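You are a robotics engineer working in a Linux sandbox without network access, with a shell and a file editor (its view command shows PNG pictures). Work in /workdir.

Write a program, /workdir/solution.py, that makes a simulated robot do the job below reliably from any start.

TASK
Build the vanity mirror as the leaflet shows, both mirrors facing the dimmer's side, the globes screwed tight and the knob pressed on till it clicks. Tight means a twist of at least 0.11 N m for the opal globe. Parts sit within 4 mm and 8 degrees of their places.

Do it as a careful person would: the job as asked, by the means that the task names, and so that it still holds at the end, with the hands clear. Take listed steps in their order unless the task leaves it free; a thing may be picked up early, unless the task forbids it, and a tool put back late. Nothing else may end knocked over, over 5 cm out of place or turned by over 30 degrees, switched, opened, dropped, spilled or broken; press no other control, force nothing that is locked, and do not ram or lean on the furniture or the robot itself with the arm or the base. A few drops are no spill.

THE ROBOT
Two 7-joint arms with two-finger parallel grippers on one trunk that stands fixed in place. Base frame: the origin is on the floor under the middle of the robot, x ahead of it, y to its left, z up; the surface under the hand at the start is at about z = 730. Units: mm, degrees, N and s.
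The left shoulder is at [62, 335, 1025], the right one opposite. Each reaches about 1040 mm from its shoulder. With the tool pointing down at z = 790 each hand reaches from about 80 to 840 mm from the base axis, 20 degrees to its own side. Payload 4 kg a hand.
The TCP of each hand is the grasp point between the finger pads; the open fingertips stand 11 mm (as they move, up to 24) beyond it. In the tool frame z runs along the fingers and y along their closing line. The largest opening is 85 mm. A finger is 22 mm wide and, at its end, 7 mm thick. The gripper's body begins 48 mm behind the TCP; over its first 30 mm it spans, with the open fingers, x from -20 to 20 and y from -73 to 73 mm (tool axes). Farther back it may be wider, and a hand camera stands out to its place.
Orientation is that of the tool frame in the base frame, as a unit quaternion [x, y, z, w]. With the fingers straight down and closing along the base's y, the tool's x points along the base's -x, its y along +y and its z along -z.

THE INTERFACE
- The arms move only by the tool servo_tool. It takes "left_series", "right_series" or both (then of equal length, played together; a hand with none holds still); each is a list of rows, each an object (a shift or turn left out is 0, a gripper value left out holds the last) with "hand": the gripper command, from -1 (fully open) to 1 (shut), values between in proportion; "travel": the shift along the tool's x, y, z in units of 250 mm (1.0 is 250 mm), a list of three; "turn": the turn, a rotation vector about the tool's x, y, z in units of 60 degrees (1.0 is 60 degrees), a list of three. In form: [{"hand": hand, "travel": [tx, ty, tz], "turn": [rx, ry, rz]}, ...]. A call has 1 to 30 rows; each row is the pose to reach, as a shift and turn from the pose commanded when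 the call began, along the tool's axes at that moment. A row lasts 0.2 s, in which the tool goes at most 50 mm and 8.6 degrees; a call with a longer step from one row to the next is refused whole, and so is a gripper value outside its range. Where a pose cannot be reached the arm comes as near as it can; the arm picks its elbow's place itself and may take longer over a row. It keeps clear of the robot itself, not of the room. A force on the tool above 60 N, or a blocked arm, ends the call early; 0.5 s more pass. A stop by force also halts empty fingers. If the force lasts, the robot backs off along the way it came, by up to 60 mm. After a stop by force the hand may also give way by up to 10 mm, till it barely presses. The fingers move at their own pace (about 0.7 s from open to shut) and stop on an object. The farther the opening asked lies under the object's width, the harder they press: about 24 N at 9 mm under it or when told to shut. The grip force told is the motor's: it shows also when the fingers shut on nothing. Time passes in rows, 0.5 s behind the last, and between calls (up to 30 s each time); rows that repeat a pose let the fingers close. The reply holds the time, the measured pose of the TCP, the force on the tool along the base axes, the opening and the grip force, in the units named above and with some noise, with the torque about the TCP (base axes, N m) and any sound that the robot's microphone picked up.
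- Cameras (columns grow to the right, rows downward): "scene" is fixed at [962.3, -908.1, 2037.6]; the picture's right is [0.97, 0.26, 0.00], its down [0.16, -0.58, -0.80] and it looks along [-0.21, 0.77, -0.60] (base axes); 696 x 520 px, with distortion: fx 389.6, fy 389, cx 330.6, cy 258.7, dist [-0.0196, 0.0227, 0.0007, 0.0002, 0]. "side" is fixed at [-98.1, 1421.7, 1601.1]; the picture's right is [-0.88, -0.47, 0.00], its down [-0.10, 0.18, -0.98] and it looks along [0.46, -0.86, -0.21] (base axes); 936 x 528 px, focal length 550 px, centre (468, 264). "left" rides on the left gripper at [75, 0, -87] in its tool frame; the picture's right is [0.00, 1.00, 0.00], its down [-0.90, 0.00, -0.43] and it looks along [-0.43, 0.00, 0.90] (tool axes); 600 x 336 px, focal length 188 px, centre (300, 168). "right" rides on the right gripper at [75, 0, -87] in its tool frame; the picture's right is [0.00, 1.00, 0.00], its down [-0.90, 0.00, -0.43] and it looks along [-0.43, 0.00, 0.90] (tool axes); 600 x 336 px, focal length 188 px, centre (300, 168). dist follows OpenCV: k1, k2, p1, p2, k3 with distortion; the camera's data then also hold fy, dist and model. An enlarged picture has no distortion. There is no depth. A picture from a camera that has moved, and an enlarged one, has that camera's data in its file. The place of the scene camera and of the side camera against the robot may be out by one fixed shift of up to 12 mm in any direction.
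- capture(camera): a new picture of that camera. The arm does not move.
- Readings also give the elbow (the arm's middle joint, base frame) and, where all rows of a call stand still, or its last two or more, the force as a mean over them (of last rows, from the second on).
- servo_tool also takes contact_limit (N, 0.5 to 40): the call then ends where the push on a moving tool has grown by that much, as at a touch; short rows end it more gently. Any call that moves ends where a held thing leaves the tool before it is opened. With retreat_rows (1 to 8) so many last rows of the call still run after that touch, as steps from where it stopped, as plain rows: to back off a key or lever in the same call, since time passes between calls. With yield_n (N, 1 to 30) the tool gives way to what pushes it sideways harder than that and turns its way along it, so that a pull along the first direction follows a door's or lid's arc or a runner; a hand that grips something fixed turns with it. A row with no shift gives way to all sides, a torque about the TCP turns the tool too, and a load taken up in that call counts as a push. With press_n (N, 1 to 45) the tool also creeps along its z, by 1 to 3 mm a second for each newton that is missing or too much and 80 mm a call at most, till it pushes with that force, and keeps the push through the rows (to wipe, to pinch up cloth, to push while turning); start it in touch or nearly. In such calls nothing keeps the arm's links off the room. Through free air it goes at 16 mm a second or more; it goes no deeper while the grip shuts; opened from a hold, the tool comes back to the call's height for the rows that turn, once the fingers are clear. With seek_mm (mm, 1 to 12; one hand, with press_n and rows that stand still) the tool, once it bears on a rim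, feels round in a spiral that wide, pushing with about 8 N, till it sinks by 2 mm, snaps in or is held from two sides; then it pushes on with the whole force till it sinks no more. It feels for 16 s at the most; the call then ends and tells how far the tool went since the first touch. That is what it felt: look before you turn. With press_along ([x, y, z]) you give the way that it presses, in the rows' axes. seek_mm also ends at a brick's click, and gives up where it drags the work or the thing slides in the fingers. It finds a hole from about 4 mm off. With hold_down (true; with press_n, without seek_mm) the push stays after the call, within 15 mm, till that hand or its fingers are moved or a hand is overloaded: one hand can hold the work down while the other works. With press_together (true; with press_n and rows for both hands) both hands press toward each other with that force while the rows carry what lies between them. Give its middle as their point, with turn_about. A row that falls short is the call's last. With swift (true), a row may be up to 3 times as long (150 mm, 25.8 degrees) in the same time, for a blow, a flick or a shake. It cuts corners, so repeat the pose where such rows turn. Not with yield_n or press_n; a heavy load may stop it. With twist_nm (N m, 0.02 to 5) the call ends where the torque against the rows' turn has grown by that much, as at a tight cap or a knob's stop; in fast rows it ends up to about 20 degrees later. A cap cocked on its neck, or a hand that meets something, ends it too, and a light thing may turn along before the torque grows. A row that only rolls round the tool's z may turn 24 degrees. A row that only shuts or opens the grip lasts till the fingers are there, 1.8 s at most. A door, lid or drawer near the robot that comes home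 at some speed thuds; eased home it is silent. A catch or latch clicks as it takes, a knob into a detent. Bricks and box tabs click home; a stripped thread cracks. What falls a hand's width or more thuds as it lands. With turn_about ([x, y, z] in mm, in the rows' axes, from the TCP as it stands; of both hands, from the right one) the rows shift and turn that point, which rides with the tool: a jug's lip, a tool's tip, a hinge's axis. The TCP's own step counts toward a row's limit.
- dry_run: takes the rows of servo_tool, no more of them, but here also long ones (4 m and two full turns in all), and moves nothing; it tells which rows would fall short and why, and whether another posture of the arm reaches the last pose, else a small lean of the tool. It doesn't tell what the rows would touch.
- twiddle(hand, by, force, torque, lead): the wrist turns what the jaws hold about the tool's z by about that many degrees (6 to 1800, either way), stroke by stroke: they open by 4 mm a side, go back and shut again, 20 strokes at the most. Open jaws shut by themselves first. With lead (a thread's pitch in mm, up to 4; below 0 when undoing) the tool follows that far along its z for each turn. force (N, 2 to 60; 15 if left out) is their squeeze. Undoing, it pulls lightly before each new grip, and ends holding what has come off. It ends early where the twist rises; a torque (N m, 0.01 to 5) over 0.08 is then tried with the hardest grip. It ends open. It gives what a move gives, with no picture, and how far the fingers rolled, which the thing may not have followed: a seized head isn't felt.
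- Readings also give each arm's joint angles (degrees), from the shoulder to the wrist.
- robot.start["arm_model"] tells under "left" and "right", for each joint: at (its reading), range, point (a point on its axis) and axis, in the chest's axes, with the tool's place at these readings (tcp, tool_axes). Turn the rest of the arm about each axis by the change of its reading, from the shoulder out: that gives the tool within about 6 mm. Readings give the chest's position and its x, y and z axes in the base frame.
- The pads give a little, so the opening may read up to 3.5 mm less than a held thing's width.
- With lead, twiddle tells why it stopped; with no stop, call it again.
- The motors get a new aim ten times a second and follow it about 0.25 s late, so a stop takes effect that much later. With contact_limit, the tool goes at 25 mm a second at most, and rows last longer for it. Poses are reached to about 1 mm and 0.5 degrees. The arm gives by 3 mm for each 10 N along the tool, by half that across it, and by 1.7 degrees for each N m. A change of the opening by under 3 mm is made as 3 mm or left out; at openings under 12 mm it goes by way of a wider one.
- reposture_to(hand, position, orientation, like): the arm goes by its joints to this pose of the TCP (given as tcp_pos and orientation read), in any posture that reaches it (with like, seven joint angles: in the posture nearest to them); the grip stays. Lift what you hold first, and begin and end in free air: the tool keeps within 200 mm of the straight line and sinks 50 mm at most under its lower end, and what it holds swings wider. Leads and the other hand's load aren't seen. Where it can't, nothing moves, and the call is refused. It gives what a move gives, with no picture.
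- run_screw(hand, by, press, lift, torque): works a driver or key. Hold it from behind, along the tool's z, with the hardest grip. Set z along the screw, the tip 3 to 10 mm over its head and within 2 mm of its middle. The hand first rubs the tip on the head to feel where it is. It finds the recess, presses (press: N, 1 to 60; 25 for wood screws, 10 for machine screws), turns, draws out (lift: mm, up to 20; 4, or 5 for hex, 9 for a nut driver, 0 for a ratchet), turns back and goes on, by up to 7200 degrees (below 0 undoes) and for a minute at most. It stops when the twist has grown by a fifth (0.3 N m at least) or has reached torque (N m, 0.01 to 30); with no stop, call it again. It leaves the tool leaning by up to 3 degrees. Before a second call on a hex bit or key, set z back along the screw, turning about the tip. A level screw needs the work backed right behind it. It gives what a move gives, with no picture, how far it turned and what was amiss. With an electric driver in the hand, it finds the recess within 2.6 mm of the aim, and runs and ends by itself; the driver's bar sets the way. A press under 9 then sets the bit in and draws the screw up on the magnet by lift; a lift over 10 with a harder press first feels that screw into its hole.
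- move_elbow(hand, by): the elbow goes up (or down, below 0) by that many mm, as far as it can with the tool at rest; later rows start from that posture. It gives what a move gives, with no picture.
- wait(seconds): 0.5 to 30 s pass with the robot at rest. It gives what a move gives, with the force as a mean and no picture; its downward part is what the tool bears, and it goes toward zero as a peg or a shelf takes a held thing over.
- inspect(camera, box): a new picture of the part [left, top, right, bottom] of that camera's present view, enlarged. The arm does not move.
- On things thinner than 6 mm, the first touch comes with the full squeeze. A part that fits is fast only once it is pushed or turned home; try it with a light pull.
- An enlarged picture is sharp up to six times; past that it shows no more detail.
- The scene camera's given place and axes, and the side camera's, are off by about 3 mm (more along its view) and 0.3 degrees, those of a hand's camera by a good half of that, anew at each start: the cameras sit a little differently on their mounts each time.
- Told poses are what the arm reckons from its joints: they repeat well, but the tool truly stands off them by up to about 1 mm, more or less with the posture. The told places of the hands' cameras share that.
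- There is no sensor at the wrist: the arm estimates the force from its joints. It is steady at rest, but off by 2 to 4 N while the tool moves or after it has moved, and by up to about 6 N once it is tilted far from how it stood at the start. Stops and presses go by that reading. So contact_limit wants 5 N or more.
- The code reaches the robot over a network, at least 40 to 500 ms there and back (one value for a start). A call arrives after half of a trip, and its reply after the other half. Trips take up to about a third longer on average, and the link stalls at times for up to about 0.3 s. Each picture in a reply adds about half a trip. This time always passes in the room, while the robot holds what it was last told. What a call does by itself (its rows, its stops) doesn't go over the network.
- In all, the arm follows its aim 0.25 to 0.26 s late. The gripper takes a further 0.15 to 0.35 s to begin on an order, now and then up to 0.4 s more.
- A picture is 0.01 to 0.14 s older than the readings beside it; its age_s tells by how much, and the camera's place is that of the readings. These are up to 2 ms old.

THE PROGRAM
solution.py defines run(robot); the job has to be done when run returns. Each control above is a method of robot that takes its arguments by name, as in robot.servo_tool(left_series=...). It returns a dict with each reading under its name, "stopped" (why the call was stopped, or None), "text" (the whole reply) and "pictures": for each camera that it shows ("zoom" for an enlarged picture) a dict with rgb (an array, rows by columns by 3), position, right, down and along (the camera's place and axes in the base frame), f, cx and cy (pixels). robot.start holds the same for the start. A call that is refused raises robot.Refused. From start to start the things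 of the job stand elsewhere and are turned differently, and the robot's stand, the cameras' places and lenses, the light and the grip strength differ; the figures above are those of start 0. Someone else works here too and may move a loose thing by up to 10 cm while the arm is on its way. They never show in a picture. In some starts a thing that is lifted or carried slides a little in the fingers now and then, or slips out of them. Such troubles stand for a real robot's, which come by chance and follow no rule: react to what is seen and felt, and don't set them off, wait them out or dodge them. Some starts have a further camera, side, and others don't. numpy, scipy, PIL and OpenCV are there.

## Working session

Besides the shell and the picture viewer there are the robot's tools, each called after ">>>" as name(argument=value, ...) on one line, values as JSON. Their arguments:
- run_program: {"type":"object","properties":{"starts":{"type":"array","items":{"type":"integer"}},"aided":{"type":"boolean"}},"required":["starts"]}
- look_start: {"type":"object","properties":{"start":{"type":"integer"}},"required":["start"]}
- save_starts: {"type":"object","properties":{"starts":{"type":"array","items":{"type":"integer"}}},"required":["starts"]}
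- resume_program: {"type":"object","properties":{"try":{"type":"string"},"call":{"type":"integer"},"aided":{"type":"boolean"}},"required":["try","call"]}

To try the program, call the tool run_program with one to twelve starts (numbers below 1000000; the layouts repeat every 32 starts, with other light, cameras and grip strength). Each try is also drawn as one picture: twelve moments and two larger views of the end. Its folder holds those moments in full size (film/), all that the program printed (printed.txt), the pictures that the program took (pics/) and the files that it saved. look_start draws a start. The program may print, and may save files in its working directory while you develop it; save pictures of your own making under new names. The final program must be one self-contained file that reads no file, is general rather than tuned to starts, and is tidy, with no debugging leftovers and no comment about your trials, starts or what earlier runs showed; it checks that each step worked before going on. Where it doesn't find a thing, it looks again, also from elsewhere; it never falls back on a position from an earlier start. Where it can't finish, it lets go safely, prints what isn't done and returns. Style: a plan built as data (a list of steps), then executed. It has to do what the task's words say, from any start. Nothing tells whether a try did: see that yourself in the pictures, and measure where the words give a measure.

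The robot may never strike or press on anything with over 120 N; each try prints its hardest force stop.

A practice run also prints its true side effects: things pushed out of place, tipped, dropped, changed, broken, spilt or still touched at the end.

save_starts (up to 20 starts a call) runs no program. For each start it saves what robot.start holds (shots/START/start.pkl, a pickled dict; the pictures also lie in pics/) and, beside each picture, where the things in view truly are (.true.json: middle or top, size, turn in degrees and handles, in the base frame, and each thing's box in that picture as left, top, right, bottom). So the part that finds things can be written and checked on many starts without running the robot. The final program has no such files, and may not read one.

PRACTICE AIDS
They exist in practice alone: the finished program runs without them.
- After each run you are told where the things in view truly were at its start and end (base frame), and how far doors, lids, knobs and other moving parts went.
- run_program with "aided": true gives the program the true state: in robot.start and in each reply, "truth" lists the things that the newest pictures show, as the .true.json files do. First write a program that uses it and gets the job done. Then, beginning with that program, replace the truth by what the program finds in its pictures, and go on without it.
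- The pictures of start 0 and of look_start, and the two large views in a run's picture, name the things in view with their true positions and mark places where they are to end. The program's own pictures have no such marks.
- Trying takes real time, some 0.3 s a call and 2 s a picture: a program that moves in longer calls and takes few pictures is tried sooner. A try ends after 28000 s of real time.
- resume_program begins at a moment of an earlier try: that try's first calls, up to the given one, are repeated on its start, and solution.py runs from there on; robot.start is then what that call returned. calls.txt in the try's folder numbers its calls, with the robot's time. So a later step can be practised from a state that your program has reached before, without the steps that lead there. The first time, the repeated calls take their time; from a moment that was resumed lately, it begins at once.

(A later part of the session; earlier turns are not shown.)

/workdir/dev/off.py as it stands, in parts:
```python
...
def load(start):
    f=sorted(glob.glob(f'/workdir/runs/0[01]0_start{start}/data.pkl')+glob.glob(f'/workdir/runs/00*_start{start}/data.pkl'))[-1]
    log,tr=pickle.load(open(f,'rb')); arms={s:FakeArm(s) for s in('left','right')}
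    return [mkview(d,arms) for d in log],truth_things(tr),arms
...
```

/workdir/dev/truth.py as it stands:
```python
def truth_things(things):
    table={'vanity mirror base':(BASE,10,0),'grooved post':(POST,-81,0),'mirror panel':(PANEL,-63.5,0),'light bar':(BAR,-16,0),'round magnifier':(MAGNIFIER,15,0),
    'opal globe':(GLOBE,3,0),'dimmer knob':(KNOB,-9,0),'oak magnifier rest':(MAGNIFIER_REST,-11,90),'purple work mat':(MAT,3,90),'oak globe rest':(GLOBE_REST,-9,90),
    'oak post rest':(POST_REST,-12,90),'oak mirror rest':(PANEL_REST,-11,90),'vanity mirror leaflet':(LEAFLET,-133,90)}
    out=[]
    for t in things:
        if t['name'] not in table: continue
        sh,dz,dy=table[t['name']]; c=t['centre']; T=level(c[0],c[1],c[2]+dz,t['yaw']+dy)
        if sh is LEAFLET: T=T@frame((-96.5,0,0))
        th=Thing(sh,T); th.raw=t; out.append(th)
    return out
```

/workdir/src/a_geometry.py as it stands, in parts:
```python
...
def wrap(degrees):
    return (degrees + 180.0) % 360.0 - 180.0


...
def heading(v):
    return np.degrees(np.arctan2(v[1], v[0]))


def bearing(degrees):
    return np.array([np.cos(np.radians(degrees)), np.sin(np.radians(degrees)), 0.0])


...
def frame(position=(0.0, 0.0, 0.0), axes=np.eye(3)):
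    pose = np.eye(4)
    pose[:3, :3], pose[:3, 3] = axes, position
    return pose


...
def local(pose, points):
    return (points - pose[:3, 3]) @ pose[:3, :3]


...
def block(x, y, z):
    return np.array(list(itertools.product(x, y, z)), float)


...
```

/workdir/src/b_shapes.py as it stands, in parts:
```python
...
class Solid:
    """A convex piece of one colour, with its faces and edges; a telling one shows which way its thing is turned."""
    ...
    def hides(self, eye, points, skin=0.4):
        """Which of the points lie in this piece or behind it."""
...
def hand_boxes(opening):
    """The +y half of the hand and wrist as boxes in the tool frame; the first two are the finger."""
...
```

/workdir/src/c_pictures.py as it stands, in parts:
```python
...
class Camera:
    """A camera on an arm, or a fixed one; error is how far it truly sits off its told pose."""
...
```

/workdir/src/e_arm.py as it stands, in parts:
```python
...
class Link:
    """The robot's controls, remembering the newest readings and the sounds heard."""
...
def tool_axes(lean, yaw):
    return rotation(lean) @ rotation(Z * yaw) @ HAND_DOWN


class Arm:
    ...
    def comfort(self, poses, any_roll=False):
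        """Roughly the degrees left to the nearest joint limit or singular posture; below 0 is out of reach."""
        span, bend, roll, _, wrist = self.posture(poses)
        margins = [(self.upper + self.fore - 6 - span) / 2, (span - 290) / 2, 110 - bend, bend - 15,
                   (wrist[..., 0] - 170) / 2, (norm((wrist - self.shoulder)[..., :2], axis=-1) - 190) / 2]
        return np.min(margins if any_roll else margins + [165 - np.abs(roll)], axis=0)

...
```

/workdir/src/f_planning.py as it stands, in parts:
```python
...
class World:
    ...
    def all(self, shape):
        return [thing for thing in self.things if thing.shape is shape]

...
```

```bash
cd /workdir && python - <<'EOF'
import pickle,numpy as np
for s in range(16):
    d=pickle.load(open(f'shots/{s}/start.pkl','rb'))
    P=d['pictures']
    p=P['scene']
    print(s,list(P),np.round(p['position']),np.round(p['along'],2),round(p['f']),p['rgb'].shape[:2], '| hand f',round(P['left']['f']),P['left']['rgb'].shape[:2], '| side', np.round(P['side']['position']) if 'side' in P else '')
EOF
grep -v "fit#\|best#" runs/011_start0/debug.txt | cut -c1-210 | sed -n 14,90p
```

```text
0 ['scene', 'right', 'left', 'side'] [ 962. -908. 2038.] [-0.21  0.77 -0.6 ] 390 (520, 696) | hand f 188 (336, 600) | side [ -98. 1422. 1601.]
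1 ['scene', 'right', 'left', 'side'] [1024. -870. 1955.] [-0.21  0.81 -0.54] 391 (520, 696) | hand f 188 (336, 600) | side [-248. 1327. 1693.]
2 ['scene', 'right', 'left', 'side'] [ -134. -1141.  2096.] [ 0.44  0.72 -0.54] 445 (520, 696) | hand f 188 (336, 600) | side [  18. 1444. 1684.]
3 ['scene', 'right', 'left', 'side'] [  851. -1076.  1938.] [-0.05  0.83 -0.55] 364 (520, 696) | hand f 188 (336, 600) | side [ -746. -2577.  2249.]
4 ['scene', 'right', 'left', 'side'] [ 822.  887. 1983.] [-0.1  -0.82 -0.57] 390 (520, 696) | hand f 188 (336, 600) | side [ -768. -2067.  2118.]
5 ['scene', 'right', 'left', 'side'] [ 1045. -1217.  2139.] [-0.17  0.82 -0.55] 506 (520, 696) | hand f 188 (336, 600) | side [-203. 1346. 1636.]
6 ['scene', 'right', 'left', 'side'] [ 726. -684. 2247.] [ 0.13  0.65 -0.75] 362 (520, 696) | hand f 188 (336, 600) | side [-101.  958. 1481.]
7 ['scene', 'right', 'left', 'side'] [ -433. -1463.  2261.] [ 0.5   0.71 -0.5 ] 586 (520, 696) | hand f 188 (336, 600) | side [-523. 1508. 1956.]
8 ['scene', 'right', 'left', 'side'] [ 410. 1330. 2183.] [ 0.21 -0.8  -0.57] 504 (520, 696) | hand f 188 (336, 600) | side [-521. 1504. 2019.]
9 ['scene', 'right', 'left', 'side'] [ 958. 1009. 1968.] [-0.13 -0.83 -0.55] 400 (520, 696) | hand f 188 (336, 600) | side [ -734. -1821.  2156.]
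10 ['scene', 'right', 'left', 'side'] [ 653.  809. 2197.] [ 0.14 -0.68 -0.72] 385 (520, 696) | hand f 188 (336, 600) | side [ -812. -2019.  1705.]
11 ['scene', 'right', 'left', 'side'] [   9. 1240. 2041.] [ 0.5  -0.72 -0.48] 505 (520, 696) | hand f 188 (336, 600) | side [-213. 1753. 1641.]
12 ['scene', 'right', 'left', 'side'] [ 681. 1288. 2243.] [ 0.03 -0.79 -0.61] 516 (520, 696) | hand f 188 (336, 600) | side [ -594. -1591.  1676.]
13 ['scene', 'right', 'left', 'side'] [  74. 1408. 2053.] [ 0.39 -0.78 -0.49] 505 (520, 696) | hand f 188 (336, 600) | side [-1401. -2043.  2116.]
14 ['scene', 'right', 'left', 'side'] [  645. -1405.  2068.] [ 0.01  0.86 -0.51] 478 (520, 696) | hand f 188 (336, 600) | side [ -274. -1722.  1776.]
15 ['scene', 'right', 'left', 'side'] [ 142. -503. 2257.] [ 0.48  0.48 -0.73] 352 (520, 696) | hand f 188 (336, 600) | side [-148. 1825. 1626.]
[  92.0] build_in (call 42) post  
[  92.0] locate_base (call 42)
[  95.5]   plan post [409. 266. 819.] cost 13.0 cpu 0.0 left direct lean 0 tilt 0
[  95.5]   plan post [411. 337. 823.] cost 13.0 cpu 0.0 left direct lean 0 tilt 0
[  95.5] examine (call 44) post
[ 103.6]   plan post [410. 268. 822.] cost 13.0 cpu 0.0 left direct lean 1 tilt 0
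[ 103.6] pick_up (call 49) post 
[ 128.2] put_down (call 59) left 
[ 135.4] sight (call 61) left 
[ 137.6] sight (call 64) left 
[ 137.6] lower (call 66) left 
[ 142.0] sight (call 68) left 
[ 142.0] let_go (call 70) left
[ 146.3] check_seat (call 73) post  
[ 146.3] build_in (call 73) post  
[ 146.3] locate_base (call 73)
[ 149.6] examine (call 76) post
[ 155.1]   plan post [411. 334. 820.] cost 13.0 cpu 0.0 left direct lean 0 tilt 0
[ 155.1] pick_up (call 80) post 
[ 170.7] put_down (call 87) left 
[ 174.5] sight (call 88) left 
[ 177.0] sight (call 91) left 
[ 177.0] lower (call 93) left 
[ 181.6] sight (call 95) left 
[ 181.6] let_go (call 97) left
[ 185.8] check_seat (call 100) post  
[ 185.8] build_in (call 100) mirror panel  
[ 185.8] locate_base (call 100)
[ 190.7] examine (call 103) mirror panel
[ 196.8]   plan mirror panel [566. 349. 805.] cost 0.0 cpu 0.0 left direct lean 0 tilt 0
[ 196.8] pick_up (call 107) mirror panel 
[ 215.1] put_down (call 115) left 
[ 226.0] sight (call 118) left 
[ 228.6] sight (call 121) left 
[ 228.6] lower (call 123) left 
[ 233.6]   call 125 servo_tool {'contact_limit': 6.0} stopped: stopped in row 14 (left hand): the force on the tool changed by as much as was asked; the commanded pose now lies on the row's line, as far along a
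[ 242.0]   call 126 servo_tool {'press_n': 8, 'press_along': [-0.02670065477083021, 0.014782826010896187, 0.999534163042935], 'seek_mm': 3} stopped: stopped in row 3 (left hand): it sank and bears again, or is 
[ 243.3]   call 127 servo_tool {'contact_limit': 6.0} stopped: stopped in row 3 (left hand): the force on the tool changed by as much as was asked; the commanded pose now lies on the row's line, as far along as
[ 254.2]   call 128 servo_tool {'press_n': 8, 'press_along': [-0.16665932719753712, 0.022398725334379532, 0.9857600954397875], 'seek_mm': 3} stopped: stopped in row 3 (left hand): it sank and bears again, or is
[ 255.5]   call 129 servo_tool {'contact_limit': 6.0} stopped: stopped in row 3 (left hand): the force on the tool changed by as much as was asked; the commanded pose now lies on the row's line, as far along as
[ 272.8]   call 130 servo_tool {'press_n': 8, 'press_along': [-0.17449979710023247, 0.018802711460538496, 0.9844776680319922], 'seek_mm': 3} stopped: None heard: None pos [534.9, 57.2, 967.4] F [-8.1, 0.7, 6.5]
[ 273.7] sight (call 131) left 
[ 279.6] sight (call 135) left 
[ 279.6] lower (call 137) left 
[ 294.5] sight (call 140) left 
[ 294.5] let_go (call 142) left
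[ 298.5] check_seat (call 145) mirror panel  
[ 298.5] build_in (call 145) light bar  
[ 298.5] locate_base (call 145)
[ 301.7] examine (call 148) light bar
[ 316.4]   plan light bar [ 686. -278.  750.] cost 0.7 cpu 0.0 right direct lean 3 tilt 0
[ 316.4] pick_up (call 154) light bar 
[ 334.6] put_down (call 162) right 
[ 348.7] sight (call 165) right 
[ 351.5] sight (call 168) right 
[ 351.5] lower (call 170) right 
[ 355.9]   call 172 servo_tool {'contact_limit': 6.0} stopped: stopped in row 7 (right hand): the force on the tool changed by as much as was asked; the commanded pose now lies on the row's line, as far along a
[ 355.9] sight (call 172) right 
[ 355.9] let_go (call 174) right
[ 360.1] check_seat (call 177) light bar  
[ 360.1] build_in (call 177) globe  
[ 360.1] locate_base (call 177)
[ 363.9]   plan globe [ 446. -283.  754.] cost 20.7 cpu 0.2 right direct lean 34 tilt 35
[ 363.9]   plan globe [ 414. -359.  755.] cost 13.8 cpu 0.2 right direct lean 23 tilt 50
[ 363.9]   plan globe [346. -82. 747.] cost 0.1 cpu 0.0 left direct lean 8 tilt 0
[ 363.9]   plan globe [ 342. -164.  756.] cost 9.6 cpu 0.0 left direct lean 17 tilt 50
[ 363.9] examine (call 180) globe
[ 370.4]   plan globe [346. -83. 747.] cost 1.1 cpu 0.0 right direct lean 14 tilt 0
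[ 370.4] pick_up (call 184) globe 
[ 383.0] put_down (call 191) right 
[ 387.5] sight (call 192) right 
[ 390.1] sight (call 195) right 
[ 390.1] lower (call 197) right 
[ 395.4] sight (call 199) right 
[ 395.4] !! sight: Trouble the globe is not seen in the fingers
[ 395.4] !! put_down: Trouble the globe is not seen in the fingers
[ 395.4] !! build_in: Trouble the globe is not seen in the fingers
```

```bash
cd /workdir && export PYTHONPATH=$PYTHONPATH:/workdir/dev && cat > /tmp/t2.py <<'EOF'
from off import *
class R: pass
r=R(); r.start=pickle.load(open('shots/0/start.pkl','rb'))
print(r.start['arm_model']['left']['range'])
link=Link(r); arms=[Arm(link,s) for s in('left','right')]
a=arms[0]; print(a.upper,a.fore,a.hand)
for opening in (85,0):
  sol=[Solid(block(*b.T)*(1,k,1)) for b in hand_boxes(opening)[:5] for k in(1,-1)]
  for spot in ((330,600,1100),(420,600,1080),(300,560,1080)):
    for arm in arms:
      for b in ((500,50),(625,193),(400,-60),(400,200)):
        pts=np.array([*b,766])+block((-120,120),(-120,120),(-10,190))
        sp=np.array(spot)*(1,arm.outward,1); az=heading(pts.mean(0)-sp); res=[]
        for lean in (10,20,30,40):
            for yaw in range(0,360,15):
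                pose=frame(sp,tool_axes(np.cross(bearing(az),Z)*lean,yaw))
                c=arm.comfort(pose)
                if c<0: continue
                s=local(pose@Camera.ON_TOOL,pts); uv=s[:,:2]/np.maximum(s[:,2:],1)
                ok=np.all(np.abs(uv)<(1.55,.86),axis=1)
                for q in sol: ok&=~q.hides(Camera.ON_TOOL[:3,3],local(pose,pts))
                res.append((int(ok.sum()),round(float(c)),lean,round(float(wrap(yaw-az)))))
        print(opening,spot,arm.side,b,sorted(res)[::-1][:2])
EOF
python /tmp/t2.py
```

```text
[[-175.0, 175.0], [-126.0, 126.0], [-175.0, 175.0], [2.0, 145.0], [-175.0, 175.0], [-117.0, 117.0], [-175.0, 175.0]]
420.7907080723147 314.4156643680464 309.50027463638867
85 (330, 600, 1100) left (500, 50) [(8, 13, 20, 88), (8, 13, 20, 73)]
85 (330, 600, 1100) left (625, 193) [(8, 19, 20, -81), (8, 16, 20, 84)]
85 (330, 600, 1100) left (400, -60) [(8, 10, 20, 84), (8, 10, 20, 69)]
85 (330, 600, 1100) left (400, 200) [(8, 11, 20, 95), (8, 11, 20, 35)]
85 (330, 600, 1100) right (500, 50) [(8, 13, 20, 75), (8, 13, 20, -75)]
85 (330, 600, 1100) right (625, 193) [(8, 14, 20, 80), (8, 8, 30, 95)]
85 (330, 600, 1100) right (400, -60) [(8, 11, 20, 82), (8, 11, 20, -83)]
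85 (330, 600, 1100) right (400, 200) [(8, 10, 20, -70), (8, 2, 30, 95)]
85 (420, 600, 1080) left (500, 50) [(8, 12, 20, 82), (8, 12, 20, -83)]
85 (420, 600, 1080) left (625, 193) [(8, 19, 20, 78), (8, 19, 20, -87)]
85 (420, 600, 1080) left (400, -60) [(8, 9, 20, 77), (8, 9, 20, -73)]
85 (420, 600, 1080) left (400, 200) [(8, 8, 20, 93), (8, 8, 20, -42)]
85 (420, 600, 1080) right (500, 50) [(8, 12, 20, 82), (8, 4, 30, 97)]
85 (420, 600, 1080) right (625, 193) [(8, 14, 20, 74), (8, 8, 30, 89)]
85 (420, 600, 1080) right (400, -60) [(8, 9, 20, 88), (8, 9, 20, 73)]
85 (420, 600, 1080) right (400, 200) [(8, 9, 20, 74), (8, 9, 20, -76)]
85 (300, 560, 1080) left (500, 50) [(8, 20, 20, 84), (8, 20, 20, -81)]
85 (300, 560, 1080) left (625, 193) [(8, 26, 20, -87), (8, 19, 20, 78)]
85 (300, 560, 1080) left (400, -60) [(8, 17, 20, 81), (8, 10, 30, 96)]
85 (300, 560, 1080) left (400, 200) [(8, 18, 20, 89), (8, 18, 20, -46)]
85 (300, 560, 1080) right (500, 50) [(8, 19, 20, 78), (8, 13, 30, 93)]
85 (300, 560, 1080) right (625, 193) [(8, 15, 30, 83), (8, 15, 30, 68)]
85 (300, 560, 1080) right (400, -60) [(8, 17, 20, 86), (8, 17, 20, -79)]
85 (300, 560, 1080) right (400, 200) [(8, 10, 30, 97), (8, 10, 30, 82)]
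0 (330, 600, 1100) left (500, 50) [(8, 13, 20, 88), (8, 13, 20, 73)]
0 (330, 600, 1100) left (625, 193) [(8, 19, 20, 69), (8, 19, 20, -81)]
0 (330, 600, 1100) left (400, -60) [(8, 10, 20, 84), (8, 10, 20, 69)]
0 (330, 600, 1100) left (400, 200) [(8, 19, 10, -70), (8, 11, 20, 95)]
0 (330, 600, 1100) right (500, 50) [(8, 13, 20, 75), (8, 13, 20, -75)]
0 (330, 600, 1100) right (625, 193) [(8, 14, 20, 80), (8, 14, 20, 65)]
0 (330, 600, 1100) right (400, -60) [(8, 18, 10, 67), (8, 11, 20, 82)]
0 (330, 600, 1100) right (400, 200) [(8, 10, 20, 65), (8, 10, 20, -70)]
0 (420, 600, 1080) left (500, 50) [(8, 12, 20, 82), (8, 12, 20, 67)]
0 (420, 600, 1080) left (625, 193) [(8, 23, 10, -72), (8, 19, 20, 78)]
0 (420, 600, 1080) left (400, -60) [(8, 9, 20, 77), (8, 9, 20, -73)]
0 (420, 600, 1080) left (400, 200) [(8, 8, 20, 93), (8, 8, 20, 78)]
0 (420, 600, 1080) right (500, 50) [(8, 12, 20, 82), (8, 12, 20, 67)]
0 (420, 600, 1080) right (625, 193) [(8, 14, 20, 74), (8, 14, 20, 59)]
0 (420, 600, 1080) right (400, -60) [(8, 9, 20, 88), (8, 9, 20, 73)]
0 (420, 600, 1080) right (400, 200) [(8, 9, 20, 74), (8, 9, 20, -61)]
0 (300, 560, 1080) left (500, 50) [(8, 20, 20, 84), (8, 20, 20, -66)]
0 (300, 560, 1080) left (625, 193) [(8, 26, 20, -72), (8, 26, 20, -87)]
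0 (300, 560, 1080) left (400, -60) [(8, 17, 20, 81), (8, 17, 20, -69)]
0 (300, 560, 1080) left (400, 200) [(8, 25, 10, -76), (8, 18, 20, 89)]
0 (300, 560, 1080) right (500, 50) [(8, 19, 20, 78), (8, 19, 20, 63)]
0 (300, 560, 1080) right (625, 193) [(8, 21, 20, 68), (8, 21, 20, -67)]
0 (300, 560, 1080) right (400, -60) [(8, 17, 20, 86), (8, 17, 20, 71)]
0 (300, 560, 1080) right (400, 200) [(8, 17, 20, 67), (8, 17, 20, -68)]
```

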